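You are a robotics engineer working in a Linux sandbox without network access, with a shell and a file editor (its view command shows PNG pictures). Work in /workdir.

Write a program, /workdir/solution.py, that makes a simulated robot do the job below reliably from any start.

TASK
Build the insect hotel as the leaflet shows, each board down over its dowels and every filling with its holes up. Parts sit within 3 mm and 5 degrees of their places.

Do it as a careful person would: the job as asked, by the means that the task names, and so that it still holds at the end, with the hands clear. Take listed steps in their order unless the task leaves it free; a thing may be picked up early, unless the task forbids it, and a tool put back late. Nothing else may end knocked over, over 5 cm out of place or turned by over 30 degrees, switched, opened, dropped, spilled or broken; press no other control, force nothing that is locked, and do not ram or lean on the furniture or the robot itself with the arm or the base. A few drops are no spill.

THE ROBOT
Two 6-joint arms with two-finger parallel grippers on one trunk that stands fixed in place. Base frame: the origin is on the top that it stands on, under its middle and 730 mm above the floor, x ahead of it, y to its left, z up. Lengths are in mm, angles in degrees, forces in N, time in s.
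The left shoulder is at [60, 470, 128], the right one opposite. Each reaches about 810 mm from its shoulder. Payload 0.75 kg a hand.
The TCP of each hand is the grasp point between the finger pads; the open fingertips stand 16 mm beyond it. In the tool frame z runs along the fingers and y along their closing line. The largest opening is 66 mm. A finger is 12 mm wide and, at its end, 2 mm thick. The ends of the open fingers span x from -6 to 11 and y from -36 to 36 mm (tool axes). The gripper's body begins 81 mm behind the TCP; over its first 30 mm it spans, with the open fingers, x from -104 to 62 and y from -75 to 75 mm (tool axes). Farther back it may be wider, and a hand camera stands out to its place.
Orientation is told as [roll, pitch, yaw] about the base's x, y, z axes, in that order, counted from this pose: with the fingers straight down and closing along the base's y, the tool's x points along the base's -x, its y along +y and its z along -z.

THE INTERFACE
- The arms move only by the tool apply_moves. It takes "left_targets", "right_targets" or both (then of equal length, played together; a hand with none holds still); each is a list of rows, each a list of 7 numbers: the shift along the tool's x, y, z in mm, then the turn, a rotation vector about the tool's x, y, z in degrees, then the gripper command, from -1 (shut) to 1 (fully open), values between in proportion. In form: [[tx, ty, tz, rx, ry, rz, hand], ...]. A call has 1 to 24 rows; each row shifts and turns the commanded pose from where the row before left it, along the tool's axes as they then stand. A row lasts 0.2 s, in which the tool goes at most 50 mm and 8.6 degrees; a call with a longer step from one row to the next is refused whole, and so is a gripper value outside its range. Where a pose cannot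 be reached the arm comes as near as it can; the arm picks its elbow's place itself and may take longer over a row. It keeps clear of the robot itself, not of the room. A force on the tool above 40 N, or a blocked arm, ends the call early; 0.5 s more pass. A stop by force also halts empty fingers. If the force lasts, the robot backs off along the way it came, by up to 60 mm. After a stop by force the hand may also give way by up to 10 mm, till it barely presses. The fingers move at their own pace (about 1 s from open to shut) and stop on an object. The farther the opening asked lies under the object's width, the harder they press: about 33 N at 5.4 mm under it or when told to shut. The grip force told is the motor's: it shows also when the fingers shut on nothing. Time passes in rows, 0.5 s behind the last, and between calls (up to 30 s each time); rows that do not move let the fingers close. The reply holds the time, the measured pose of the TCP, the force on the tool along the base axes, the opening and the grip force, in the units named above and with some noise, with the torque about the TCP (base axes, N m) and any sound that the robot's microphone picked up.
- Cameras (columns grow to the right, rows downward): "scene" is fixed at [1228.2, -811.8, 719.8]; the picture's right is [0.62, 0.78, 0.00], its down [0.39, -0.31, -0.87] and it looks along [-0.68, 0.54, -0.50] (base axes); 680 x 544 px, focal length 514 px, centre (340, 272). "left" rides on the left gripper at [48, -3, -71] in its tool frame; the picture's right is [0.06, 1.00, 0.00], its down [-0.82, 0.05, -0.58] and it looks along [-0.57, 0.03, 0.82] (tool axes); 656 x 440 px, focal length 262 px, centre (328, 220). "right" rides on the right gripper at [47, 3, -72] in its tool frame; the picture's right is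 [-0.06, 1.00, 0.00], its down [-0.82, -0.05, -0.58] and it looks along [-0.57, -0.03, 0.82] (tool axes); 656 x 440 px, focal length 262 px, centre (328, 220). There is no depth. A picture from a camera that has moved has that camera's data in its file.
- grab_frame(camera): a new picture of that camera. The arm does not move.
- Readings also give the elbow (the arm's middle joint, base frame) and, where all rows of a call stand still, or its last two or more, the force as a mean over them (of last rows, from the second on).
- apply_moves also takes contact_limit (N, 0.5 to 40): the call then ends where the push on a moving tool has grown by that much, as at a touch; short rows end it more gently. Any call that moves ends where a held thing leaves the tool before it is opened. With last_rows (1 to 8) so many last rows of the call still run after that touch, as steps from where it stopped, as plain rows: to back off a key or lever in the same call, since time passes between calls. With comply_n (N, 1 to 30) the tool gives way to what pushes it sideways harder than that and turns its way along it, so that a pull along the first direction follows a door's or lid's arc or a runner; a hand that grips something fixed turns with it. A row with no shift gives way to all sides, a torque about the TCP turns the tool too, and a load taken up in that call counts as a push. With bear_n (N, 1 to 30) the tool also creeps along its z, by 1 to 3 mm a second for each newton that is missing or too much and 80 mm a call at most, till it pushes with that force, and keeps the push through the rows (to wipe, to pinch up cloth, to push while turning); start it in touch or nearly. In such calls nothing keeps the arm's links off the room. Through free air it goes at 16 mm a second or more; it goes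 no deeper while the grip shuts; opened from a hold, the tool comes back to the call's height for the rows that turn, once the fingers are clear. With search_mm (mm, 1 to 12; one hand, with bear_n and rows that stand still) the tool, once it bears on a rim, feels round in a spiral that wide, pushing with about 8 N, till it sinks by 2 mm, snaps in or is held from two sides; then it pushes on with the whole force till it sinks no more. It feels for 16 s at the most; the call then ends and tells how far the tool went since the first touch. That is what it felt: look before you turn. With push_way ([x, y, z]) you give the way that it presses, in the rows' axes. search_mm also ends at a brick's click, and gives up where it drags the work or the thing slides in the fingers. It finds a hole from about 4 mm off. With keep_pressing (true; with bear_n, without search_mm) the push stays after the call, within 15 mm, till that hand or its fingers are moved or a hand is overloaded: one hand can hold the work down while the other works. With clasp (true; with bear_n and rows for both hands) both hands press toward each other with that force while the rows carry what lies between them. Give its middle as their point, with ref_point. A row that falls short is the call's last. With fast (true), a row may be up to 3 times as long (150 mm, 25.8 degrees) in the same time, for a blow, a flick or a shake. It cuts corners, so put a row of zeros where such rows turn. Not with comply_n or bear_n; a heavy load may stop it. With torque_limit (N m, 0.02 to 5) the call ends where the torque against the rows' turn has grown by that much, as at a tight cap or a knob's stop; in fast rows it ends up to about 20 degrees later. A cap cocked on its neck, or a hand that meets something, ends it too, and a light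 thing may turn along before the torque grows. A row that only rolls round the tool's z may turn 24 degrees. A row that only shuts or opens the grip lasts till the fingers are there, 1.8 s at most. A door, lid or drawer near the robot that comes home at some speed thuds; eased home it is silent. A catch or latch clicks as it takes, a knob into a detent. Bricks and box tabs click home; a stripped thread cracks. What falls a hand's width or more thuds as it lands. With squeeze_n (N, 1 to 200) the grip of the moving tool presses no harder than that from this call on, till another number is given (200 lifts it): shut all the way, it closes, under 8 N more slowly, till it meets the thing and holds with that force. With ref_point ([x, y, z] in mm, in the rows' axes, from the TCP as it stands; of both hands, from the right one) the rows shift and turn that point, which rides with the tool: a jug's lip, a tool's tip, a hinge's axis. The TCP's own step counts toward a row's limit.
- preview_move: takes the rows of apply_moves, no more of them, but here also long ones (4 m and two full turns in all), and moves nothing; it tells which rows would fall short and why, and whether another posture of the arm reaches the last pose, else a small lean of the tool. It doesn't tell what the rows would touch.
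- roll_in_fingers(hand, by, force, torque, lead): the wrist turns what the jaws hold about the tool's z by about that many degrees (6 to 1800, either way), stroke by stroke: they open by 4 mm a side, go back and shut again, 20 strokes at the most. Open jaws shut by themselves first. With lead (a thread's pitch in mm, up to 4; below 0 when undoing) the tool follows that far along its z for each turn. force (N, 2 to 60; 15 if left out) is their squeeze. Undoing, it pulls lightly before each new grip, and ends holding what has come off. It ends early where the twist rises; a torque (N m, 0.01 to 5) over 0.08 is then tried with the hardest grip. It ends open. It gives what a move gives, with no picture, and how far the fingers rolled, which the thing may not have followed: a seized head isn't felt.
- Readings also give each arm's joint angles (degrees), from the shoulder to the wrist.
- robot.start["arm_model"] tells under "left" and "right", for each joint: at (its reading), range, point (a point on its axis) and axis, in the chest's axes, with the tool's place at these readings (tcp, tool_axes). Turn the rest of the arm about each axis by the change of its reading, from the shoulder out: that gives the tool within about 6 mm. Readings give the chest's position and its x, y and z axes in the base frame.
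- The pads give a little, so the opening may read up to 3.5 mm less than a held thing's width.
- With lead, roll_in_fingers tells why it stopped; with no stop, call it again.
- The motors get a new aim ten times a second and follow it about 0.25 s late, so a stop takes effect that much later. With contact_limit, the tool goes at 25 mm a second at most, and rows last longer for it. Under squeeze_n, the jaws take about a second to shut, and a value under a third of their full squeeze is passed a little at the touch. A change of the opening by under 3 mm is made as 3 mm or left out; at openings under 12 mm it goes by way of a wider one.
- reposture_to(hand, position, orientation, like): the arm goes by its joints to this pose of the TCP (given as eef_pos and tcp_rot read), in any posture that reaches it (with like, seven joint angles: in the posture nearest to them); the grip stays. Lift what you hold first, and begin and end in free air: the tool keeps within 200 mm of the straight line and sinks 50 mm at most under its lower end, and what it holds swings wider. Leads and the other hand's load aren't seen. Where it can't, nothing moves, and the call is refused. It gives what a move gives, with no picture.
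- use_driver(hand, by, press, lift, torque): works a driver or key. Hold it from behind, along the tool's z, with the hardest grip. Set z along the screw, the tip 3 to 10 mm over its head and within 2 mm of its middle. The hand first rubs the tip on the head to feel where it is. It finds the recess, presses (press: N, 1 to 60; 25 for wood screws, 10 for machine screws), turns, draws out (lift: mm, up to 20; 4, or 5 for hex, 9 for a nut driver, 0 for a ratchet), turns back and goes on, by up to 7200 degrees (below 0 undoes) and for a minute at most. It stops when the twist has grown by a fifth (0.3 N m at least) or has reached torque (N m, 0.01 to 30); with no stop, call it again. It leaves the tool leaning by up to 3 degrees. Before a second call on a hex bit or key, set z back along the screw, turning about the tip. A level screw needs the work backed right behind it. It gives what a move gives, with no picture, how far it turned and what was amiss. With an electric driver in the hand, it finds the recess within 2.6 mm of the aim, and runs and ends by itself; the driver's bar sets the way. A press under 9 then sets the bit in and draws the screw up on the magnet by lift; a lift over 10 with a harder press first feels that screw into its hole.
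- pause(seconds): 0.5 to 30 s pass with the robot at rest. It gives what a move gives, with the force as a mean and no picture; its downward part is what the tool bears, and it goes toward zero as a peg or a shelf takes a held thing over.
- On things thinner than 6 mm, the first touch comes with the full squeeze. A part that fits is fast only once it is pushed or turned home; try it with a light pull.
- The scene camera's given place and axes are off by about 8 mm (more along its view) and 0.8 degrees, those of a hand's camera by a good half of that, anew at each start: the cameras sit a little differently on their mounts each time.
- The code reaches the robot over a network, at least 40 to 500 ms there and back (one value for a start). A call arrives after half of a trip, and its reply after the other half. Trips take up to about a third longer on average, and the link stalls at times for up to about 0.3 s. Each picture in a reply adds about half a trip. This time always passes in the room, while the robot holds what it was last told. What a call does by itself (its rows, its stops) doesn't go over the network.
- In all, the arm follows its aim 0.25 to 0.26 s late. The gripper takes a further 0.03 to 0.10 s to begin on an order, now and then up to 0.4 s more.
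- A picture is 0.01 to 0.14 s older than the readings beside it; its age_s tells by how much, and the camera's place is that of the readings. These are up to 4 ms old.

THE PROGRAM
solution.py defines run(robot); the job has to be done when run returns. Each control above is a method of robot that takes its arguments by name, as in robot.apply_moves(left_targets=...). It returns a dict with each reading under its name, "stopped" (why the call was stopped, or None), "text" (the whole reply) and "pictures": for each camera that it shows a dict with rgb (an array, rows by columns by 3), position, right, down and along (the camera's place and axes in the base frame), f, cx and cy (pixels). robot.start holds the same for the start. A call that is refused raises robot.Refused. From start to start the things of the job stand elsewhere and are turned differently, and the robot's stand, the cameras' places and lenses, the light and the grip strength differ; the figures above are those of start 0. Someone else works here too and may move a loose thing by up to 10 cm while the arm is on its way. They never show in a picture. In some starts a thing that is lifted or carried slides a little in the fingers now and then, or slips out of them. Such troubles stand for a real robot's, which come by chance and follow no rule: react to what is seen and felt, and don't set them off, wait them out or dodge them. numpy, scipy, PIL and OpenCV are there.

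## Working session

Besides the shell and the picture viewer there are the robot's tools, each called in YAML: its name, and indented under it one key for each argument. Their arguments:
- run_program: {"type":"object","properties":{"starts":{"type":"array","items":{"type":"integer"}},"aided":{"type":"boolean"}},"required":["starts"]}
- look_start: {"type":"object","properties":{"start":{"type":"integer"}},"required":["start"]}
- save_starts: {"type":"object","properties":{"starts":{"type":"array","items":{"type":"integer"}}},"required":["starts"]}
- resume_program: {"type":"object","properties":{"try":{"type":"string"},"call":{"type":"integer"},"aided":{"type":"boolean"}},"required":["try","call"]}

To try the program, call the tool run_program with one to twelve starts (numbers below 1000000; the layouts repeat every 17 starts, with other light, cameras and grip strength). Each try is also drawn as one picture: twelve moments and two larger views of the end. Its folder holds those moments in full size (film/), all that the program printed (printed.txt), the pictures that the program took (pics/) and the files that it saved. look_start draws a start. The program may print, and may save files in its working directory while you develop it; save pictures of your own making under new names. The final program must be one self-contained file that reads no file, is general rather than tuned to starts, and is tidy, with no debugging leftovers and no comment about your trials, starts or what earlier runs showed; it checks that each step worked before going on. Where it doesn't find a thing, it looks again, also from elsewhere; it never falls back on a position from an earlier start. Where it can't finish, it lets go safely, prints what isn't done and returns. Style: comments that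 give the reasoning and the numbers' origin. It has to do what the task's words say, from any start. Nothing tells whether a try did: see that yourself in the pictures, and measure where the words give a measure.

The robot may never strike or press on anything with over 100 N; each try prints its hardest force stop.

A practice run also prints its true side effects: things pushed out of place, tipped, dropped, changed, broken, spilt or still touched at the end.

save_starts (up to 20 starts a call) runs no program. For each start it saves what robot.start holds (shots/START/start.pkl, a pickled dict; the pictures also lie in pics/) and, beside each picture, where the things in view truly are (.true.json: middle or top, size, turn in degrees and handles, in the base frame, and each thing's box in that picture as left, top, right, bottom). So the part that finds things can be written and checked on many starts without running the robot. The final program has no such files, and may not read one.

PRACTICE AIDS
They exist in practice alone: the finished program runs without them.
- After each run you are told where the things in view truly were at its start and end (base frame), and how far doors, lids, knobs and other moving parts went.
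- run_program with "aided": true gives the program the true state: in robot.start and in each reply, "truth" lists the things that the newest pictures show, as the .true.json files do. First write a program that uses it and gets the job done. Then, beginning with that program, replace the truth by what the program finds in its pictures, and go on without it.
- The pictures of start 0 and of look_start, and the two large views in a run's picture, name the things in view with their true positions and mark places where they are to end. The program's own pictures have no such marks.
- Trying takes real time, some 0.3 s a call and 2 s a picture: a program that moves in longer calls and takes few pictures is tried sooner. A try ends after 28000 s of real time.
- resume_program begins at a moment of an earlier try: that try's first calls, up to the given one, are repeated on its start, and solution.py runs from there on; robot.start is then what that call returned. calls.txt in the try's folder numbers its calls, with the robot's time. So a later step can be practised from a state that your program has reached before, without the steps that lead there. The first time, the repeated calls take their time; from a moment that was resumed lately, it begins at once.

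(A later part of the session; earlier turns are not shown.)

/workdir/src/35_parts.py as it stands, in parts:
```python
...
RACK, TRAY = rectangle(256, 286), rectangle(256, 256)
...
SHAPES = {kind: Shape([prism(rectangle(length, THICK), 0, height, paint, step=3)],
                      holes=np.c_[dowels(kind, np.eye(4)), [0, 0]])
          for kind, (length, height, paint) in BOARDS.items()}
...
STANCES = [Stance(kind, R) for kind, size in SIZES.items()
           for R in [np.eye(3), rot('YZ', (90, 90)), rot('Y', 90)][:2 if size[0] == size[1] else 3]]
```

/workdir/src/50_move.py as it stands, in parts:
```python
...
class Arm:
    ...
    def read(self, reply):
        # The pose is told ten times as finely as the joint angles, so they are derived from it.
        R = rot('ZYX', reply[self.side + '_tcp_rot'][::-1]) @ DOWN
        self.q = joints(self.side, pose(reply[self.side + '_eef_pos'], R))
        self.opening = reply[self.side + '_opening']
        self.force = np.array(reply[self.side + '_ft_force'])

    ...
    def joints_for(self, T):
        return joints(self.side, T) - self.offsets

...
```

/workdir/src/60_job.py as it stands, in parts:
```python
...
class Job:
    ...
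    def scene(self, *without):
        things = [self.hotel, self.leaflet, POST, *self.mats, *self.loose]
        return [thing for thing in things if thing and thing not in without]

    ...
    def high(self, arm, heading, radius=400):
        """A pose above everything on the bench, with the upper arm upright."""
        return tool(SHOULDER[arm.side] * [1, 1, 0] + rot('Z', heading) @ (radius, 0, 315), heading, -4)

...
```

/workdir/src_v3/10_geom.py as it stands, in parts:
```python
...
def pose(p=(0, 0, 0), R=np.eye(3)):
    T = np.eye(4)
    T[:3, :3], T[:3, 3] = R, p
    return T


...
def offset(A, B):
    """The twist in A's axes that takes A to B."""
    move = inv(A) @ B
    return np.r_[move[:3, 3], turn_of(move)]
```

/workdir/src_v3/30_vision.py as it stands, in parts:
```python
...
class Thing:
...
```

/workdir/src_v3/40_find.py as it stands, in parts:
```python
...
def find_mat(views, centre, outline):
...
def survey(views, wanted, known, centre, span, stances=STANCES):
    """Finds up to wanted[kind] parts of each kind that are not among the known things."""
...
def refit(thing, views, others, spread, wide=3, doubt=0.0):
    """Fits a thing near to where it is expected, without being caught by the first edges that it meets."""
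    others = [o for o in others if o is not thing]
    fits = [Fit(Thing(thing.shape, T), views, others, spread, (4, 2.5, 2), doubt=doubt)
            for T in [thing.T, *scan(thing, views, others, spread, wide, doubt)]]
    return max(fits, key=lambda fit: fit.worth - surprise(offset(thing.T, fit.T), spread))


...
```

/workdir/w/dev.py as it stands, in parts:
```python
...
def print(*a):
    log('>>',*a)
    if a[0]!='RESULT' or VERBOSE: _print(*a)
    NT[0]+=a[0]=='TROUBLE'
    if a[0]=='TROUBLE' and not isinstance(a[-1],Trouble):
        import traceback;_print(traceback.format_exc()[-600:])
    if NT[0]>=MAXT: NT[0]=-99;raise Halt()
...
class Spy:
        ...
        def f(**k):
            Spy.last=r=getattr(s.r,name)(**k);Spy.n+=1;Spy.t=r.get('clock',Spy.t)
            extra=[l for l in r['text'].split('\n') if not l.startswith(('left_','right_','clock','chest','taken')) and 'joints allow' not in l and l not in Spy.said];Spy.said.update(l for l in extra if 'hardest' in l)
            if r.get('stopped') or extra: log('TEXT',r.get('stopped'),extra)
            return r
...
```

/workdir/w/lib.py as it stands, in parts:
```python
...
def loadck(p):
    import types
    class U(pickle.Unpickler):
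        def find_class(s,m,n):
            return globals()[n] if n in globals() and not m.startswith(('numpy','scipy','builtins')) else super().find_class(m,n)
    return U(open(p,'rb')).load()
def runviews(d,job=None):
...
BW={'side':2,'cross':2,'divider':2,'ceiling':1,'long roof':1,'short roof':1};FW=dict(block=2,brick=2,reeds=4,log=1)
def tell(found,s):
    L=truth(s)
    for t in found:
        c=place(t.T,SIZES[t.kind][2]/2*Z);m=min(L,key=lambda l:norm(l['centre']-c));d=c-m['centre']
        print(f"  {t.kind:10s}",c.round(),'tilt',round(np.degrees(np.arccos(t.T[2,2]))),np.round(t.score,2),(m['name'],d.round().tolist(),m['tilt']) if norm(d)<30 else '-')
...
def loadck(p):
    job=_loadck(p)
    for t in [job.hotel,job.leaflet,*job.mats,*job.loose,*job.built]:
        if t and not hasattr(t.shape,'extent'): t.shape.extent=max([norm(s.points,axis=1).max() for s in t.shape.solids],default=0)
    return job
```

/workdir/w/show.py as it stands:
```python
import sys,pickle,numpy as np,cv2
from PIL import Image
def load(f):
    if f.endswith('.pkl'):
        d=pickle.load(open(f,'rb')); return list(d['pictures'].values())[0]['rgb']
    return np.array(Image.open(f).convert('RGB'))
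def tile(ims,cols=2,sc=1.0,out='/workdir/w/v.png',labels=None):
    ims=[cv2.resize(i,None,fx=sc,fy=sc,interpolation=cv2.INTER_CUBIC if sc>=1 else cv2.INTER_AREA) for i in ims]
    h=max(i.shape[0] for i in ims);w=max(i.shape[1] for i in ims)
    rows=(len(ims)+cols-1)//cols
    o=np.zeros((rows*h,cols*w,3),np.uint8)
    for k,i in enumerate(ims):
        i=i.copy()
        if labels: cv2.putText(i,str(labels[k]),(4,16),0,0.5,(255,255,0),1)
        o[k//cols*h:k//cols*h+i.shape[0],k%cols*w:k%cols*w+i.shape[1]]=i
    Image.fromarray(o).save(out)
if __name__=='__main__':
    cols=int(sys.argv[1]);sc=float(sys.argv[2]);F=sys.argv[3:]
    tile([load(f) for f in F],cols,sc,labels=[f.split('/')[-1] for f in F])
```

```bash
cd /workdir; cat runs/029_start9/log.txt | grep -v " [lr] \(settle\|follow\)" | cut -c1-200 | sed -n '/STEP bring_hotel 0/,$p' | head -150
```

```text
[51 111s] STEP bring_hotel 0
[52 121s] l travel 10 [381. 558. 332.] err [-2.   1.7  0.1 -1.2 -0.7 -0.1] dq [ 115  -56   66 -142  -45   73] F [7.9 2.6 5.5] op 66.1 
[53 126s] r travel 18 [528. -39.  98.] err [  2.2  -1.2 -12.3  -1.3  -0.   -0. ] dq [   8  124  -46 -106  -13    8] F [-9.8 -7.3 -1.3] op 48.1 
[54 126s] fit 0054_3 hotel [ 0.5  0.8 -0.6 -0.  -0.1  0. ] 380 0.92
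[55 128s] r travel 2 [526. -14.  60.] err [ 0.5  0.7  1.2  0.1 -0.2 -0.1] dq [  5   3 -26 -10  -1  13] F [-6.5 -4.6  0.5] op 48.1 
[56 128s] fit 0056_4 hotel [-3.2  3.3  0.2 -0.3  0.1 -0.2] 274 0.07
[56 128s] >> TROUBLE 0 the hotel is not where it was
[57 132s] r rise 9 [524. -16. 186.] err [ 1.  -0.9 -3.5 -0.7  0.6 -0.2] dq [  -6  147 -246  -44  164  101] F [ 1.  -1.1 -4.2] op 48.1 
[58 135s] r travel 9 [462. -90. 197.] err [-1.5 -1.9  0.9 -0.   0.   0.4] dq [ -8 -60  82  13 -20 -50] F [9.2 7.6 3.5] op 66.1 
[59 135s] CHECKPOINT 59
[59 135s] STEP advance 0
[59 135s] TAKE side [ 626.2 -345.4    7.9] [-0.  0.  1.] grip 93 [-37.4   0.   40. ] way [-0.   0.6 -0.8] skew 0 fam 21
[60 142s] r travel 12 [ 629. -389.  148.] err [ 0.9  0.6 -4.5  1.6  0.3 -0. ] dq [-37  35  82 146 -58 -47] F [-11.3   1.1  -1.9] op 22.9 
[61 142s] fit 0061_5 side [-4.4 -0.   3.8  0.1  0.   0.1] 75 1.0
[62 144s] r travel 2 [ 628. -394.  100.] err [ 0.1 -0.2 -3.1 -0.1 -0.  -0.1] dq [  2  -6  67 -15 -59 -29] F [14.6  0.  -0.1] op 22.9 
[63 144s] fit 0063_6 side [ 3.8  1.3 -3.3  0.9  0.3  0.1] 110 0.92
[65 148s] r slide 4 [ 627. -390.   64.] err [-0.7 -0.8 -0.7 -0.3  0.1 -0.1] dq [ -1 -14  31 -26  -9   4] F [-1.7 -0.2  1.2] op 22.9 
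[66 150s] r grip 0 11.0
[67 152s] r rise 7 [ 627. -391.  153.] err [ 0.1 -0.2  1.3  0.5  0.4  0.1] dq [ -15  145 -291   73  161  102] F [ 1.5  0.3 -3.4] op 11.0 
[69 160s] TEXT stopped in row 5 (right hand): the held thing left the tool; the commanded pose is now the measured one ['stopped in row 5 (right hand): the held thing left the tool; the commanded pose
[69 160s] >> TROUBLE 0 the right arm stopped: stopped in row 5 (right hand): the held thing left the tool; the commanded pose is now the measured one
[71 162s] r grip 10.0 9.9
[72 164s] r rise 4 [ 537. -110.  184.] err [-0.3 -1.1 -5.9 -0.6  0.5 -0.1] dq [-2 38 29 -7 17  1] F [-6.1 -7.8 -2.6] op 9.9 
[73 166s] r travel 7 [ 525. -116.  198.] err [ 1.   1.2  1.5  0.2 -0.2  0.3] dq [  0  36 -89  10  25 -32] F [-10.2  -7.4  -4.8] op 66.1 
[75 172s] r travel 6 [ 599. -170.  138.] err [ 0.3 -0.7 -1.6  0.5  0.1 -0.3] dq [-20 -23  84  52 -70 -14] F [2.8 1.2 3.3] op 66.1 
[76 172s] fit 0076_7 hotel [ 0.6  0.5 -0.4 -0.3 -0.  -0.1] 413 0.71
[77 176s] r travel 11 [ 567. -108.  140.] err [-0.3  0.3  0.9 -0.7 -0.   0.2] dq [  21   48 -105  -48   94  -30] F [-7.8 -7.3 -1.7] op 66.1 
[78 176s] fit 0078_8 hotel [-1.3  0.   0.7  0.4  0.2  0.3] 295 0.56
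[78 176s] fit 0078_9 side [ 1.1 -0.  -0.7 -0.1  0.2  0. ] 253 0.06
[78 176s] >> RESULT side [ 1.1 -0.  -0.7 -0.1  0.2  0. ] -0.5698096138153232 0.05928853754940711
[79 181s] r travel 10 [ 606. -144.  111.] err [ 0.4 -0.2 -5.1  0.8  0.1  0.1] dq [ -30  -14  142  107 -136  -84] F [2.2 2.  1.9] op 66.1 
[80 181s] fit 0080_0 hotel [ 0.8 -0.1 -0.6 -0.5 -0.1 -0.3] 300 0.63
[81 186s] r travel 13 [ 593. -114.  123.] err [ 0.1  1.1  7.3 -0.4 -0.3 -0.3] dq [  28   52 -230  -55  184    8] F [-6.3 -4.5 -0.9] op 66.1 
[82 186s] fit 0082_1 hotel [-1.2  0.2  0.7  0.4  0.3  0.1] 250 0.57
[82 186s] fit 0082_2 side [-0.9  6.2 -3.2 -0.5  0.3  0.3] 194 0.2
[82 186s] >> RESULT side [-0.9  6.2 -3.2 -0.5  0.3  0.3] -2.9693999298875866 0.1958762886597938
[83 190s] r travel 8 [348. -95. 275.] err [-3.3 -2.  -0.9 -0.1 -0.2  0.4] dq [  28 -151  276  -29 -128  -20] F [7.2 9.6 5.7] op 66.1 
[85 194s] r travel 7 [ 490. -278.  275.] err [ 1.  -0.8 -0.9  0.9  0.2 -0.1] dq [-55 -12  40 103 -44 -13] F [11.6  4.2  6.7] op 66.1 
[87 197s] r travel 8 [ 482. -131.  219.] err [ 1.6  0.6 -3.2 -0.7 -0.4  0.2] dq [ 19  39  11 -80 -32   5] F [7.5 7.4 2.5] op 66.1 
[89 201s] r travel 13 [ 487. -125.  245.] err [-0.1 -1.4  0.8 -0.1  0.7 -0.3] dq [ -23   59 -126   37  121   40] F [-10.6  -6.2  -5.9] op 66.1 
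[91 209s] r travel 7 [ 360. -229.  279.] err [-3.9 -2.   2.9 -0.1 -0.8  0. ] dq [  43 -121  102  -60  -40   29] F [6.8 4.6 3.5] op 66.1 
[93 212s] r travel 6 [ 509. -119.  218.] err [ 4.2  1.7 -4.9 -0.2  0.1  0.3] dq [ -19  118 -105   18    8  -57] F [-7.3 -5.5 -2. ] op 66.1 
[95 222s] r travel 10 [ 423. -100.  246.] err [-2.   2.1  1.9  0.2  0.5 -0. ] dq [ 16  38 -96  43  78  46] F [-7.5 -7.7 -5.6] op 66.1 
[97 227s] r travel 19 [ 520. -203.  244.] err [ 0.4 -2.3 -0.7 -0.1 -0.1 -0.8] dq [-15 -24  59 -20 -22  64] F [-6.4 -4.1 -2.8] op 66.1 
[98 227s] TAKE side [587.3 -96.   24.6] [0.5 0.8 0.2] grip 204 [ 0.   0.  27.5] way [ 0.2  0.1 -1. ] skew -15 fam -1
[99 247s] r travel 5 [588. -88. 137.] err [ 0.2  3.4  1.5  0.7 -0.1  0. ] dq [  9  36 -82  49   0  12] F [-7.8 -4.5 -0.8] op 66.1 
[100 247s] fit 0100_3 side [ 0.   0.3 -2.3 -1.7  1.1  1.5] 93 0.96
[101 249s] r travel 2 [596. -82.  74.] err [-1.8 -0.7 -7.4 -0.8  0.5  0.2] dq [ 11  34  49 -30   1 -12] F [3.3 2.2 1.9] op 66.1 
[102 249s] fit 0102_4 side [ 0.  -2.   0.1 -2.7  0.   0.1] 91 0.95
[104 254s] r slide 4 [598. -81.  49.] err [ 0.4  1.5  4.9  0.3 -0.3  0.2] dq [  7 -24 -36   7  18 -11] F [1.4 0.2 3.6] op 66.1 
[106 257s] r grip 0 55.7
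[107 260s] r rise 7 [596. -82. 130.] err [-0.2 -1.9 -1.5 -0.3 -0.  -0.4] dq [ -1 -63 142 -38 -67  23] F [-10.5  -7.8  -2.9] op 55.7 
[109 268s] r travel 27 [ 316. -427.  140.] err [ 1.1 -0.8  2.9  0.1 -1.   0.3] dq [ -9 -57   9 -50   2  41] F [ 0.2 -0.3  1. ] op 55.7 
[110 268s] fit 0110_5 side [-3.4 -2.5 -1.2  1.3 -3.9 -1. ] 51 0.75
[110 268s] fit 0110_6 side [ -2.3  -1.8  -1.    1.3  -4.  -10.7] 48 0.75
[110 268s] fit 0110_7 side [-2.3 -3.9 -1.3  0.6 -3.9  9.1] 51 0.71
[110 268s] fit 0110_8 side [ -1.4   0.3  -1.9   0.7  -0.3 -12.1] 49 0.53
[110 268s] fit 0110_9 side [-5.5 -6.3 -1.6  0.7 -3.8 18.8] 52 0.58
[110 268s] fit 0110_0 side [  2.   -6.3   0.8   0.6   4.1 -10.7] 45 0.33
[110 268s] fit 0110_1 side [-1.3  0.1  0.6 -0.   2.7 11.9] 49 0.31
[111 270s] r slide 6 [ 317. -421.   79.] err [ 1.1  2.  -0.8  1.2 -0.3 -0.2] dq [  2 -33 -51  45 -47 -14] F [-1.8 -2.2  2.6] op 55.7 
[116 278s] r sink 32 False [  0.    0.2 -12.4  -0.2  -0.5   0.3] F [-3.5 -3.6 11.8]
[118 280s] r grip 65.4 65.5
[119 282s] r rise 5 [ 315. -424.  139.] err [-1.3 -1.9  4.4 -0.5  0.3  0.1] dq [ -2 -71  58 -46  47 -59] F [ 3.7  3.  -3.9] op 65.5 
[119 282s] TAKE side [ 287.5 -440.    67.2] [1. 0. 0.] grip 96 [-39.   0.  40.] way [-0.8  0.  -0.6] skew 0 fam 24
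[121 289s] r travel 25 [ 336. -439.  209.] err [ 1.3  1.3 -4.3  1.   0.6  0.1] dq [-18  72  12  69 -29 -57] F [-6.4 -1.2 -2.5] op 22.9 
[122 289s] fit 0122_2 side [-1.1  0.4  0.   0.2 -0.  -0.2] 44 0.18
[122 289s] >> TROUBLE 0 the side is not where it was
[123 291s] r rise 1 [ 335. -439.  214.] err [-0.4 -0.5  3.6  0.1 -0.6  0.1] dq [ -5 -52 -24  -6  19 -15] F [-0.6 -0.4 -3.8] op 22.9 
[124 294s] r travel 11 [ 526. -117.  185.] err [  2.4   1.  -11.5  -1.5   0.5   0.1] dq [  24  189 -140  -88   81  -10] F [-8.1 -6.8 -2.5] op 66.1 
[126 301s] r travel 14 [ 129. -367.  275.] err [-8.8 -2.7 -1.5  1.3 -1.5 -0.4] dq [ 341 -269  148  -56  -72  360] F [2.8 2.4 2.8] op 66.1 
[128 305s] r travel 11 [ 322. -468.  271.] err [ 5.6  2.4 -4.8  0.3  0.9 -0.2] dq [ 30 148 -37  30 -23  56] F [-3.9  0.2 -2.7] op 66.1 
[130 310s] r travel 16 [ 286. -392.  280.] err [-5.6  0.8  3.8 -0.3 -0.3  0.6] dq [ 91 -92   2 -37  74  22] F [5.2 1.3 2.3] op 66.1 
[132 316s] r travel 8 [ 352. -423.  272.] err [ 6.4 -0.6 -3.7 -0.   0.6 -0.1] dq [-38 147 -73  10 -12 -28] F [-4.2  0.  -2.9] op 66.1 
[134 323s] r travel 13 [ 243. -333.  278.] err [-5.9 -1.8  2.2 -0.2 -0.5 -0.2] dq [  90 -122   52  -46   36  105] F [3.8 2.7 2.5] op 66.1 
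[137 331s] r travel 26 [ 304. -548.  273.] err [ 6.9  1.5 -3.6  0.6  0.1  0. ] dq [ 36 122 -34  57 -58  41] F [-4.1  3.  -3. ] op 66.1 
[140 348s] r travel 26 [ 247. -464.  204.] err [-5.3 -1.2  2.7 -0.8 -1.  -0. ] dq [  54 -179   62  -80   20   59] F [3.2 0.4 3.2] op 66.1 
[143 356s] r travel 25 [ 265. -419.  198.] err [ 2.8  3.5 -3.6  0.4  1.4 -0.4] dq [  7 167 -49  72  12  41] F [-3.5 -1.4 -2.2] op 66.1 
[144 356s] TAKE side [ 456.6 -356.8   10.2] [-0.  0.  1.] grip 198 [39. -0. 40.] way [ 0.  -0.7 -0.8] skew 0 fam 24
[145 371s] r travel 8 [ 450. -284.  147.] err [-2.2 -0.8 -2.  -1.2  0.   0.1] dq [ 38  13  71 -74  21  46] F [-6.2 -5.8 -2.2] op 22.6 
[146 371s] fit 0146_3 side [ 1.3 -0.  -0.1  0.  -1.7  0.7] 94 0.85
[147 373s] r travel 2 [ 454. -309.  102.] err [ 0.4  0.5  0.2  0.5  0.1 -0.1] dq [-16  -7 -16  42 -13 -16] F [ 7.2  5.5 -0.6] op 22.6 
[148 373s] fit 0148_4 side [-0.9  0.3 -1.7  0.5  0.9  0. ] 105 0.75
[151 380s] r slide 3 [ 453. -310.   64.] err [-0.1 -0.5  0.6 -0.2 -0.1 -0. ] dq [  4  -4   7 -23  10  14] F [ 1.  -0.3  1.2] op 22.6 
[152 381s] r grip 0 11.0
[153 384s] r rise 7 [ 454. -310.  157.] err [-0.   0.2  3.5 -0.4  0.2  0.3] dq [ 12   4 -56 -34  73 -66] F [ 0.4 -0.8 -3.2] op 11.0 
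[154 388s] r travel 17 [ 540. -110.  153.] err [ 1.4  0.8  0.3  0.  -0.5  0.4] dq [ -2   0  17 -42 -66   5] F [-5.3 -4.5 -0.2] op 11.0 
[155 388s] fit 0155_5 side [-0.6  0.  -0.8 -0.   0.3 -0.1] 70 0.83
[155 388s] fit 0155_6 hotel [-0.3  0.  -0.   0.2  0.   0.1] 208 0.93
[155 388s] AIM foot [ 1.7 42.5 86.1] up [-0.1  1. ] yaw 0.2 max 87.3
[156 390s] r slide 3 [ 582. -117.  142.] err [-1.7 -3.4 -4.7 -0.2  0.9 -0.7] dq [-15  -1  55  27  51  39] F [-8.6 -8.  -1.8] op 11.0 
[157 392s] r slide 5 [ 584. -111.   85.] err [ 0.8  2.8 -0.7  0.4 -0.2  0.3] dq [  7  27 -28   7 -50  -2] F [2.1 1.8 2. ] op 11.0 
[158 392s] fit 0158_7 side [ 0.3 -0.   0.1  0.1 -0.1  0.1] 71 0.75
[158 392s] fit 0158_8 hotel [ 0.1  0.4 -0.1 -0.   0.  -0.1] 230 0.85
[158 392s] AIM foot [ 3.5 -1.4 17.1] up [-0.3  0. ] yaw 0.5 max 17.1
[165 405s] r sink 12.0 True [ -0.1   0.6 -10.8  -0.1   0.    0.3] F [ 0.3 -0.2  2.2]
[166 405s] fit 0166_9 side [ 0.1  0.1  0.2  0.   0.1 -0.1] 70 0.89
[166 405s] fit 0166_0 hotel [ 0.1  0.4 -0.1 -0.   0.  -0. ] 240 0.82
[166 405s] AIM foot [ 0.3 -0.1  4. ] up [ 0.  -0.1] yaw -0.1 max 4.1
[167 407s] r insert 1 [ 583. -114.   68.] err [ 0.3 -0.4  1.4 -0.   0.   0.2] dq [ -9 -16   1  23  -1 -49] F [0.6 1.7 3.4] op 11.0 
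[169 409s] r grip 21.0 20.9
[170 411s] r rise 4 [ 582. -115.  124.] err [-0.7 -0.5  1.3 -0.1  0.5 -0.2] dq [ -3   7 -59  53  86 -43] F [-0.4  0.1 -3.7] op 20.9 
[171 415s] r travel 13 [ 599. -169.  141.] err [ 0.8  0.5  1.2  0.4 -0.1  0.5] dq [-14  22 -51  50  23 -67] F [-11.9  -5.4  -3.5] op 66.1 
[172 415s] fit 0172_1 hotel [ 0.7 -0.6 -0.4 -0.3 -0.  -0.1] 441 0.84
[173 419s] r travel 11 [ 569. -109.  139.] err [ 1.4 -0.2 -0.6 -0.4 -0.2 -0.4] dq [  9  62 -96 -58  55  31] F [-6.  -6.4 -1.7] op 66.1 
[174 419s] fit 0174_2 hotel [-1.2 -0.2  0.2  0.3  0.1  0.1] 291 0.92
[174 419s] fit 0174_3 side [ 0.3 -0.2 -0.5 -0.4 -0.2  0.2] 276 0.91
[174 419s] >> RESULT side [ 0.3 -0.2 -0.5 -0.4 -0.2  0.2] -0.34723799134714284 0.9057971014492754
[174 419s] CHECKPOINT 174
[174 419s] STEP bring_hotel 1
[175 422s] r travel 3 [ 633. -116.  143.] err [ 0.5  0.  -5.8  0.1  0.3  0. ] dq [-10  27  46  18 -50  16] F [1.7 1.5 2.6] op 23.5 
[176 422s] fit 0176_4 hotel [ 0.1  0.4  1.1  1.  -0.3  0.1] 125 0.9
[177 424s] r travel 2 [ 661. -116.  107.] err [-0.1  0.4  4.8  0.1  0.2  0.1] dq [  -3   49 -195   59  130  -90] F [-9.5 -7.4 -1.7] op 23.5 
[178 424s] fit 0178_5 hotel [ 0.2 -0.8 -0.7 -0.1 -0.1  0.1] 141 0.87
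[181 431s] r slide 4 [ 660. -118.   74.] err [ 0.2 -0.1  8.2  0.4 -0.2 -0.2] dq [ -2 -37 -75  21  70 -19] F [1.8 0.2 2.4] op 23.5 
[183 434s] r grip 0 11.0
[184 435s] r drag 2 [ 629. -118.   63.] err [-0.2 -2.2  0.1 -0.6 -0.2 -0.3] dq [  7 -11  36 -80  26  43] F [11.9  8.   0.3] op 11.0 
[185 437s] r drag 2 [ 595. -112.   64.] err [-0.2 -2.5  0.4 -0.6 -0.2 -0.1] dq [  0 -33  75 -66   0  27] F [11.9  9.  -0.1] op 11.0 
[186 438s] r drag 2 [ 556. -109.   67.] err [ 0.6 -0.1  3.8 -0.4 -0.7 -0.2] dq [ 18   6 -48 -82  50  20] F [ -8.5 -10.   -1.8] op 11.0 
[187 440s] r drag 2 [ 510. -111.   67.] err [-0.1  1.1  4.1  0.6 -0.9  0.1] dq [ 17 -88 101 -31 -77  83] F [1.6 1.5 1.2] op 11.0 
[188 441s] r drag 2 [ 467. -111.   66.] err [ 0.3  1.5  2.6 -0.1 -0.5 -0. ] dq [  17   33 -102  -44   49   -9] F [ -6.5 -10.8  -0.4] op 11.0 
[189 443s] r drag 2 [ 423. -119.   65.] err [-1.1  0.1  1.3 -0.2 -0.4 -0.2] dq [ 19 -26  37 -25   0  49] F [ 8.5 10.6 -0.5] op 11.0 
[190 444s] r drag 1 [ 404. -121.   64.] err [-1.  -0.2  0.9 -0.2 -0.4  0.2] dq [ 22 -53  94 -31 -42  30] F [10.  11.1 -1.6] op 11.0 
[191 445s] r drag 1 [ 404. -120.   66.] err [-0.7  0.7  2.3 -0.1 -0.1  0.2] dq [ 18  -8 -23 -25  30 -22] F [ -8.  -10.7  -0.6] op 11.0 
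[193 448s] r grip 21.0 20.9
[194 450s] r rise 5 [ 403. -121.  141.] err [-1.5 -1.3  5.1 -0.1 -0.9  0.1] dq [  29 -150  201  -49  -75   63] F [-0.8 -0.9 -3.8] op 20.9 
[196 456s] r travel 22 [ 412. -124.  222.] err [-0.1  0.7 -1.5  0.7  0.2  0.2] dq [-18 -35  89  61 -90 -29] F [7.9 8.  5. ] op 65.5 
[197 456s] CHECKPOINT 197
[197 456s] STEP advance 1
[198 461s] r travel 4 [ 369. -205.  279.] err [-1.7 -2.2  2.5 -0.5 -0.  -0.2] dq [ 11 -24 -15 -39  71  18] F [5.5 5.4 3.5] op 65.5 
[200 464s] r travel 7 [ 459. -408.  273.] err [ 0.1  1.7 -2.8  1.4  0.1  0.2] dq [-47 -11  72 146 -69 -34] F [8.3 1.  4.6] op 65.5 
[202 467s] r travel 8 [ 518. -274.  241.] err [ 3.4  0.  -3.5 -0.6  0.1 -0.2] dq [  4  96 -78 -55  25   9] F [-6.9 -4.2 -3. ] op 65.5 
[204 471s] r travel 13 [ 510. -237.  261.] err [-1.4 -1.1 -1.7 -0.2  0.4 -0.2] dq [ -1 -31  84  -8 -11  12] F [-7.9 -4.8 -5.6] op 65.5 
[206 483s] r travel 7 [ 350. -338.  280.] err [-0.8 -3.6  3.7  0.3 -1.2  0.3] dq [ -40 -110   48  -19  -56  -68] F [5.2 2.  3.3] op 65.5 
[208 486s] r travel 6 [ 543. -251.  239.] err [ 3.9  1.8 -6.1 -0.3  0.6 -0.7] dq [   7  151 -138  -19   58   74] F [-7.8 -2.9 -3.2] op 65.5 
[210 501s] r travel 10 [ 442. -197.  260.] err [-6.2 -0.2 -2.3 -0.6  0.9  0.9] dq [ 37 -49 116   5  43 -47] F [ 2.4  1.8 -2.8] op 65.5 
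[212 506s] r travel 20 [ 540. -361.  264.] err [ 2.9 -1.6  1.4  0.8 -0.3 -0.6] dq [-54  40 -96  69   8  24] F [-10.2  -2.   -5.7] op 65.5 
[215 543s] r travel 22 [ 515. -288.  199.] err [-0.2  3.3 -3.1  0.2 -0.1  0.6] dq [ 28   5  51  21 -71 -31] F [1.6 0.5 3.7] op 65.5 
[218 550s] r travel 24 [ 512. -251.  204.] err [-1.7  0.5  2.4 -0.4  0.2 -0.3] dq [ 24  10 -65 -24  90  49] F [-3.8 -2.1 -0.9] op 65.5 
[220 583s] r travel 10 [ 381. -560.  331.] err [-2.6 -2.9 -0.2  1.2 -1.2  0.1] dq [-144  -99  123  152 -110 -107] F [ 5.4 -1.6  5.2] op 65.5 
[221 586s] l travel 7 [501. 399. 260.] err [ 6.4  1.6 -9.8  0.7  0.6  0.1] dq [  7 154 -41  61 -42   7] F [-3.4  0.6 -1.6] op 66.1 
[223 589s] l travel 7 [404. 186. 268.] err [-3.9 -3.  -1.5  0.6  0.6 -0.1] dq [-64  36 -25   6  73 -55] F [-8.9  6.6 -6.2] op 66.1 
[225 592s] l travel 8 [529. 247. 244.] err [ 2.5  2.1  1.9 -0.6 -0.2  0.3] dq [ 51   7 -38 -48  -7  15] F [-9.   3.  -4.2] op 66.1 
[227 596s] l travel 13 [553. 273. 241.] err [-1.5 -0.3 -0.9  0.5  0.2  0.2] dq [-25   2  14  41  31 -32] F [-8.3  3.6 -3.9] op 66.1 
[229 612s] l travel 7 [385. 323. 272.] err [-1.9  2.9  2.6 -0.4 -0.2 -0. ] dq [ 45 -76  41 -28  -2  44] F [ 7.1 -3.6  3.5] op 66.1 
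[231 615s] l travel 7 [583. 238. 239.] err [ 5.6 -1.9 -3.6  0.4 -0.2 -0.1] dq [  -9  237 -361   41  123   22] F [-12.3   5.1  -6.9] op 66.1 
[233 632s] l travel 10 [546. 345. 243.] err [-2.3  0.5  1.1 -0.3 -0.1  0.2] dq [  8 -65  78 -28 -25 -26] F [ 7.8 -2.9  2. ] op 66.1 
[235 638s] l travel 19 [470. 174. 257.] err [-2.3 -2.  -1.6  0.4  0.5 -0.4] dq [-36  40 -41   5  66  -5] F [-10.6   6.4  -6.7] op 66.1 
[236 638s] >> TROUBLE 1 the side cannot be brought to its place
[237 654s] l rise 1 [471. 173. 255.] err [-0.2 -2.2 -2.1  0.1  0.  -0.1] dq [-25  20   9   9 -24 -10] F [ 2.1 -0.5  1.7] op 66.1 
```

```bash
cd /workdir; ls runs/029_start9/pics | sed -n 30,70p | tr '\n' ' '; python3 w/show.py 2 1 runs/029_start9/ov/0110_5.jpg runs/029_start9/ov/0122_2.jpg runs/029_start9/ov/0102_4.jpg $(ls runs/029_start9/film/* | tail -1); cat w/lib.py; cat w/ed.py
```

```text
036_right.png 039_right.json 039_right.png 041_right.json 041_right.png 044_right.json 044_right.png 047_right.json 047_right.png 049_right.json 049_right.png 052_right.json 052_right.png 054_right.json 054_right.png 058_left.json 058_left.png 061_left.json 061_left.png 063_left.json 063_left.png 066_left.json 066_left.png 070_right.json 070_right.png 073_right.json 073_right.png 076_right.json 076_right.png 079_right.json 079_right.png 081_right.json 081_right.png 094_right.json 094_right.png 097_right.json 097_right.png 099_right.json 099_right.png 102_right.json 102_right.png import sys,pickle,glob,time; sys.path.insert(0,'/workdir/w')
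for f in sorted(glob.glob('/workdir/src/*.py')): exec(compile(open(f).read(),f,'exec'))
import show
np.set_printoptions(suppress=True,precision=2,linewidth=170)
def overlay(v,things,others=(),gam=1.0):
    im=np.clip(255*(v.rgb/255)**gam,0,255).astype('u1').copy();im[v.hidden>0]//=2
    for t in things:
        P,uv,ac,ch=v.marks(t,[o for o in [*things,*others] if o is not t])
        if len(P):
            d,ok=v.seek(uv,ac,ch,2);ok=ok>.8
            for u,g in zip(uv,ok&(abs(d)<1)): cv2.circle(im,tuple((u*16).round().astype(int)),12,(0,255,0) if g else (255,0,255),-1,cv2.LINE_AA,4)
    return im
import json,os
from PIL import Image
class Spy: pass
def loadck(p):
    import types
    class U(pickle.Unpickler):
        def find_class(s,m,n):
            return globals()[n] if n in globals() and not m.startswith(('numpy','scipy','builtins')) else super().find_class(m,n)
    return U(open(p,'rb')).load()
def runviews(d,job=None):
    S=pickle.load(open(d+'/shots.pk','rb'));P=sorted((f for f in glob.glob(d+'/pics/*.png') if 'scene' not in f and '/000_' not in f),key=lambda f:int(f.split('/')[-1].split('_')[0]))[-len(S):]
    index={r[0]:(r,f) for r,f in zip(S,P)}
    class Lazy(dict):
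        def __getitem__(s,n):
            (n,side,q,op,T,mount,bal),f=index[n]
            j=json.load(open(f[:-3]+'json'));pic=dict(rgb=np.array(Image.open(f).convert('RGB')),f=j.get('f',261.7),cx=328,cy=220)
            if job: a=getattr(job,side);T=a.pose_at(q);mount=a.mount;bal=a.balance
            v=View(pic,T@mount,bal)
            for hull in FINGER_HULLS:
                for p in both_fingers(hull,op): v.hide(place(T,p))
            v.side=side;v.tool=T;v.opening=op;v.q=q;return v
        def items(s): return [(n,s[n]) for n in index]
        def values(s): return [s[n] for n in index]
    return Lazy.fromkeys(index) if False else (lambda d:(d.update(dict.fromkeys(index)),d)[1])(Lazy())
def truth(s):
    L=json.load(open(f'/workdir/shots/{s%17}/pics/000_scene.true.json'));return L if isinstance(L,list) else L['things']
BW={'side':2,'cross':2,'divider':2,'ceiling':1,'long roof':1,'short roof':1};FW=dict(block=2,brick=2,reeds=4,log=1)
def tell(found,s):
    L=truth(s)
    for t in found:
        c=place(t.T,SIZES[t.kind][2]/2*Z);m=min(L,key=lambda l:norm(l['centre']-c));d=c-m['centre']
        print(f"  {t.kind:10s}",c.round(),'tilt',round(np.degrees(np.arccos(t.T[2,2]))),np.round(t.score,2),(m['name'],d.round().tolist(),m['tilt']) if norm(d)<30 else '-')
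LAY=[0,1,2,3,4,6,7,8,9,10,11,12,13,14,15,16]
def rundir(s): return f"/workdir/runs/{'014' if s<9 else '015'}_start{s}"
def layout(s): return loadck(sorted(glob.glob(rundir(s)+'/ck*.pk'))[-1])
def topdown(job,extra=(),sc=0.36):
    im=np.full((int(900*sc),int(1150*sc),3),235,'u1');px=lambda p:(np.c_[575-p[:,1],800-p[:,0]]*sc).round().astype('i4')
    col=lambda t:tuple(int(c) for c in (lambda g:(np.exp(g+t[0]),np.exp(g),np.exp(g-t[1])))(t[2]/0.3))
    for t in [*job.mats,job.leaflet,POST,job.hotel,*job.loose]:
        if t:
          for so in t.shape.solids: h=cv2.convexHull(px(place(t.T,so.points)));cv2.fillConvexPoly(im,h,col(so.tints[np.argmax(so.planes[:,2])]));cv2.polylines(im,[h],True,(0,0,0))
    for P,c in extra: cv2.polylines(im,[px(np.array(P))],True,c)
    for sh in SHOULDER.values(): cv2.circle(im,tuple(px(sh[None])[0]),int(100*sc),(0,0,0));cv2.circle(im,tuple(px(sh[None])[0]),int(575*sc),(150,150,255))
    return im
_loadck=loadck
def loadck(p):
    job=_loadck(p)
    for t in [job.hotel,job.leaflet,*job.mats,*job.loose,*job.built]:
        if t and not hasattr(t.shape,'extent'): t.shape.extent=max([norm(s.points,axis=1).max() for s in t.shape.solids],default=0)
    return job
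def sub(f,a,b):
    f='/workdir/src/'+{'J':'60_job','P':'55_plan','M':'50_move','F':'40_find','V':'30_vision','K':'35_parts','A':'20_arm','G':'10_geom'}.get(f,f)+'.py'
    s=open(f).read();assert s.count(a)==1,(f,s.count(a),a);open(f,'w').write(s.replace(a,b))
def between(f,a,b,new):
    f='/workdir/src/'+{'J':'60_job','P':'55_plan','M':'50_move','F':'40_find','V':'30_vision','K':'35_parts','A':'20_arm','G':'10_geom'}.get(f,f)+'.py'
    s=open(f).read();assert s.count(a)==1,(f,s.count(a),a);i=s.index(a);j=s.index(b,i+1) if b else len(s);open(f,'w').write(s[:i]+new+s[j:])
```

View /workdir/w/v.png

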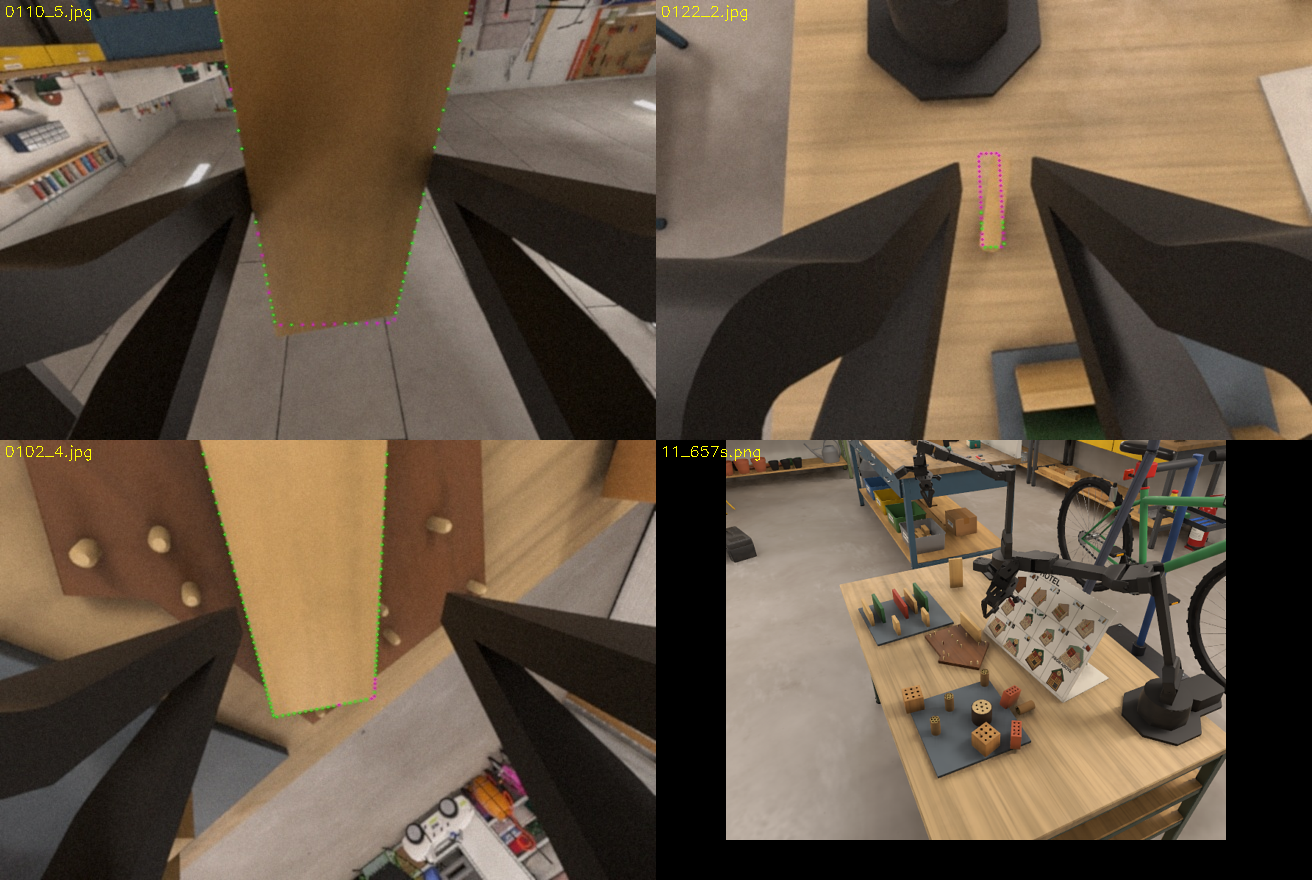

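```bash
cd /workdir; export OMP_NUM_THREADS=1 OPENBLAS_NUM_THREADS=1; cat > w/u1.py <<'E'
exec(open('/workdir/w/lib.py').read())
V=runviews('runs/029_start9');print(list(V))
job=loadck('runs/029_start9/ck0197.pk')
print([(p.kind,p.T[:3,3].round(),p.T[:3,2].round(1)) for p in job.loose])
T=pose((287.5,-440,65.7),np.array([[0,0,1],[0,1,0],[-1,0,0]]))
t=Thing(SHAPES['side'],T,'side')
ns=[n for n in V if 125<n<145][:8];out=[]
for n in ns:
    v=V[n];f=refit(t,[v],job.scene(),(4,4,3,1,1,3),2,0.4);print(n,offset(T,f.T),f.count,round(f.share,2))
    cv2.imwrite(f'w/o{n}.png',np.clip(v.rgb,0,255).astype('u1')[...,::-1]);out.append(f'w/o{n}.png')
os.system('python3 w/show.py 3 0.75 '+' '.join(out))
E
python3 w/u1.py
```

```text
[3, 7, 11, 13, 15, 17, 19, 21, 24, 26, 28, 30, 32, 34, 36, 38, 40, 42, 45, 47, 49, 51, 54, 56, 59, 61, 63, 74, 76, 78, 80, 82, 84, 86, 88, 90, 92, 94, 96, 98, 100, 102, 110, 122, 125, 127, 129, 131, 133, 135, 138, 141, 144, 146, 148, 155, 158, 166, 172, 174, 176, 178, 197, 199, 201, 203, 205, 207, 209, 211, 213, 216, 219, 222, 224, 226, 228, 230, 232, 234, 236, 239]
[('cross', array([ 710., -337.,    7.]), array([-0.,  0.,  1.])), ('cross', array([ 540., -350.,    9.]), array([-0.,  0.,  1.])), ('ceiling', array([ 584., -347.,    8.]), array([-0.,  0.,  1.])), ('short roof', array([ 667., -343.,    8.]), array([-0.,  0.,  1.])), ('brick', array([437., 263.,   6.]), array([-0.2,  0. ,  1. ])), ('brick', array([482., 390.,   7.]), array([0., 0., 1.])), ('block', array([688., 158.,   7.]), array([ 0., -0.,  1.])), ('log', array([532., 287.,   9.]), array([-0., -0.,  1.])), ('reeds', array([377., 300.,  13.]), array([ 1. ,  0.1, -0. ])), ('reeds', array([598., 212.,   8.]), array([0., 0., 1.])), ('reeds', array([663., 276.,   6.]), array([ 0., -0.,  1.])), ('reeds',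 array([465., 163.,   8.]), array([ 0., -0.,  1.])), ('block', array([560., 372.,   7.]), array([-0., -0.,  1.])), ('divider', array([ 636., -212.,    9.]), array([-0., -0.,  1.])), ('divider', array([ 525., -220.,    9.]), array([-0., -0.,  1.])), ('long roof', array([ 500., -356.,    7.]), array([-0.,  0.,  1.]))]
127 [-0.2  -0.76  0.09  0.06 -0.01 -0.9 ] 2 1.0
129 [ 2.79  4.5   0.83 10.63  0.47 -3.29] 44 0.8
131 [-2.24  9.11  3.07 10.2  -0.6   0.26] 104 0.89
133 [-2.18  4.23  1.22 10.37 -0.31 -3.49] 35 0.89
135 [0. 0. 0. 0. 0. 0.] 0 0.0
138 [0. 0. 0. 0. 0. 0.] 0 0.0
141 [ 6.02 -1.8  -3.32  0.05  1.44  0.06] 102 0.56
144 [8.49 5.4  3.08 9.48 0.41 0.21] 107 0.68
```

View /workdir/w/v.png

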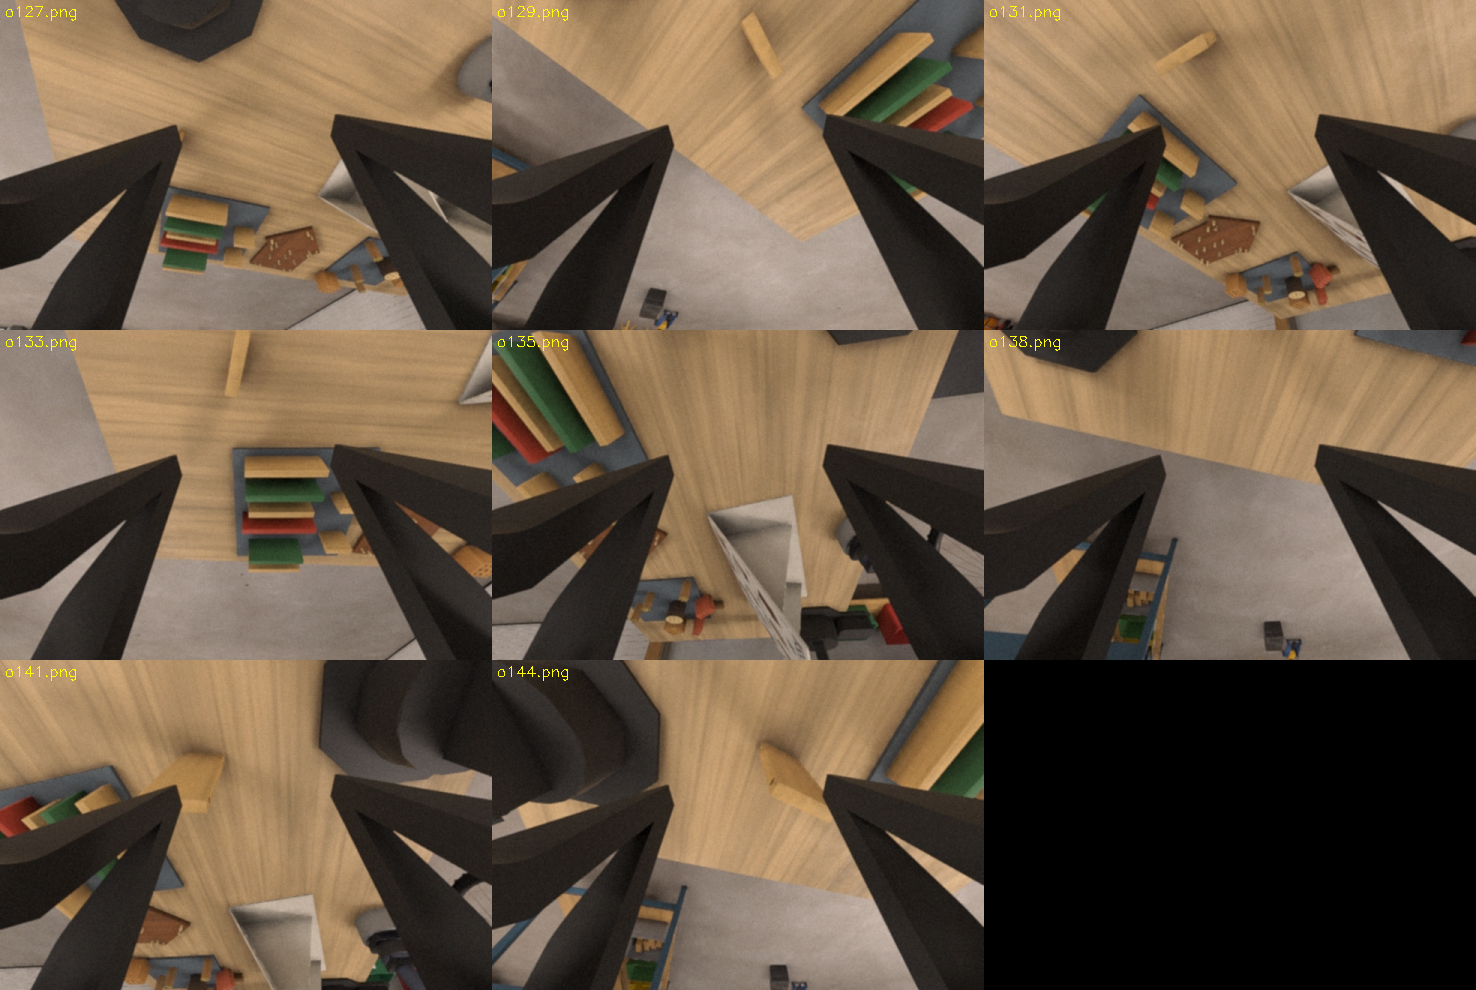

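```bash
cd /workdir; export OMP_NUM_THREADS=1 OPENBLAS_NUM_THREADS=1; cat > w/u1.py <<'E'
exec(open('/workdir/w/lib.py').read())
S=pickle.load(open('runs/029_start3/shots.pk','rb'))
for s in S:
    if 44<s[0]<85: print(s[0],s[1],s[2].round())
job=loadck('runs/029_start3/ck0044.pk');a=job.right
print(a.joints_for(job.high(a,-15,330)), a.offsets)
V=runviews('runs/029_start3')
views=[V[n] for n in V if 44<n<68]
mat=find_mat(views,job.places[0],RACK);job.mats=[mat]
for k in (4,6,8,10):
    f=survey(views[:k],BW,job.scene(),mat.T[:3,3],270,[s for s in STANCES if s.upright]);print(k);tell(f,3)
E
python3 w/u1.py; grep -l "left the tool" runs/*/log.txt
```

```text
47 right [ 38.  -8.  94.  -2. 105. -56.]
49 right [  0. -11.  95.   5. 106. -98.]
51 right [ 23.  13.  67. -10. 105. -36.]
53 right [  16.   10.   71.   12.  104. -118.]
55 right [ 20. -16.  98.   1. 115. -76.]
57 right [ 19.  20.  57.   2. 105. -77.]
59 right [  22.    4.   79.   15.  104. -132.]
61 right [ 16.   9.  74. -12. 107. -22.]
64 right [  11.   17.   68.   10.  110. -158.]
67 right [ 26.  20.  63.  -7. 112.   2.]
71 right [ 22.   8.  81.   2. 103. -77.]
73 right [  13.   12.   72.    7.  106. -120.]
75 right [ 30.  15.  68.  -5. 108. -34.]
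77 right [ 22. -19. 100.   2.  99. -76.]
79 right [   0.   -3.   82.   15.  110. -131.]
81 right [ 44.  -1.  78. -13. 111. -22.]
[-31.85 -10.27  80.95   1.51 130.23 -77.85] [ 16.85  11.64 -12.66  -1.51 -15.89  77.85]
runs/017_start2/log.txt
runs/018_start2/log.txt
runs/026_start2/log.txt
runs/027_start11/log.txt
runs/028_start9/log.txt
runs/029_start9/log.txtTraceback (most recent call last):
  File "/workdir/w/u1.py", line 11, in <module>
    f=survey(views[:k],BW,job.scene(),mat.T[:3,3],270,[s for s in STANCES if s.upright]);print(k);tell(f,3)
                                      ^^^^^
AttributeError: 'NoneType' object has no attribute 'T'
```

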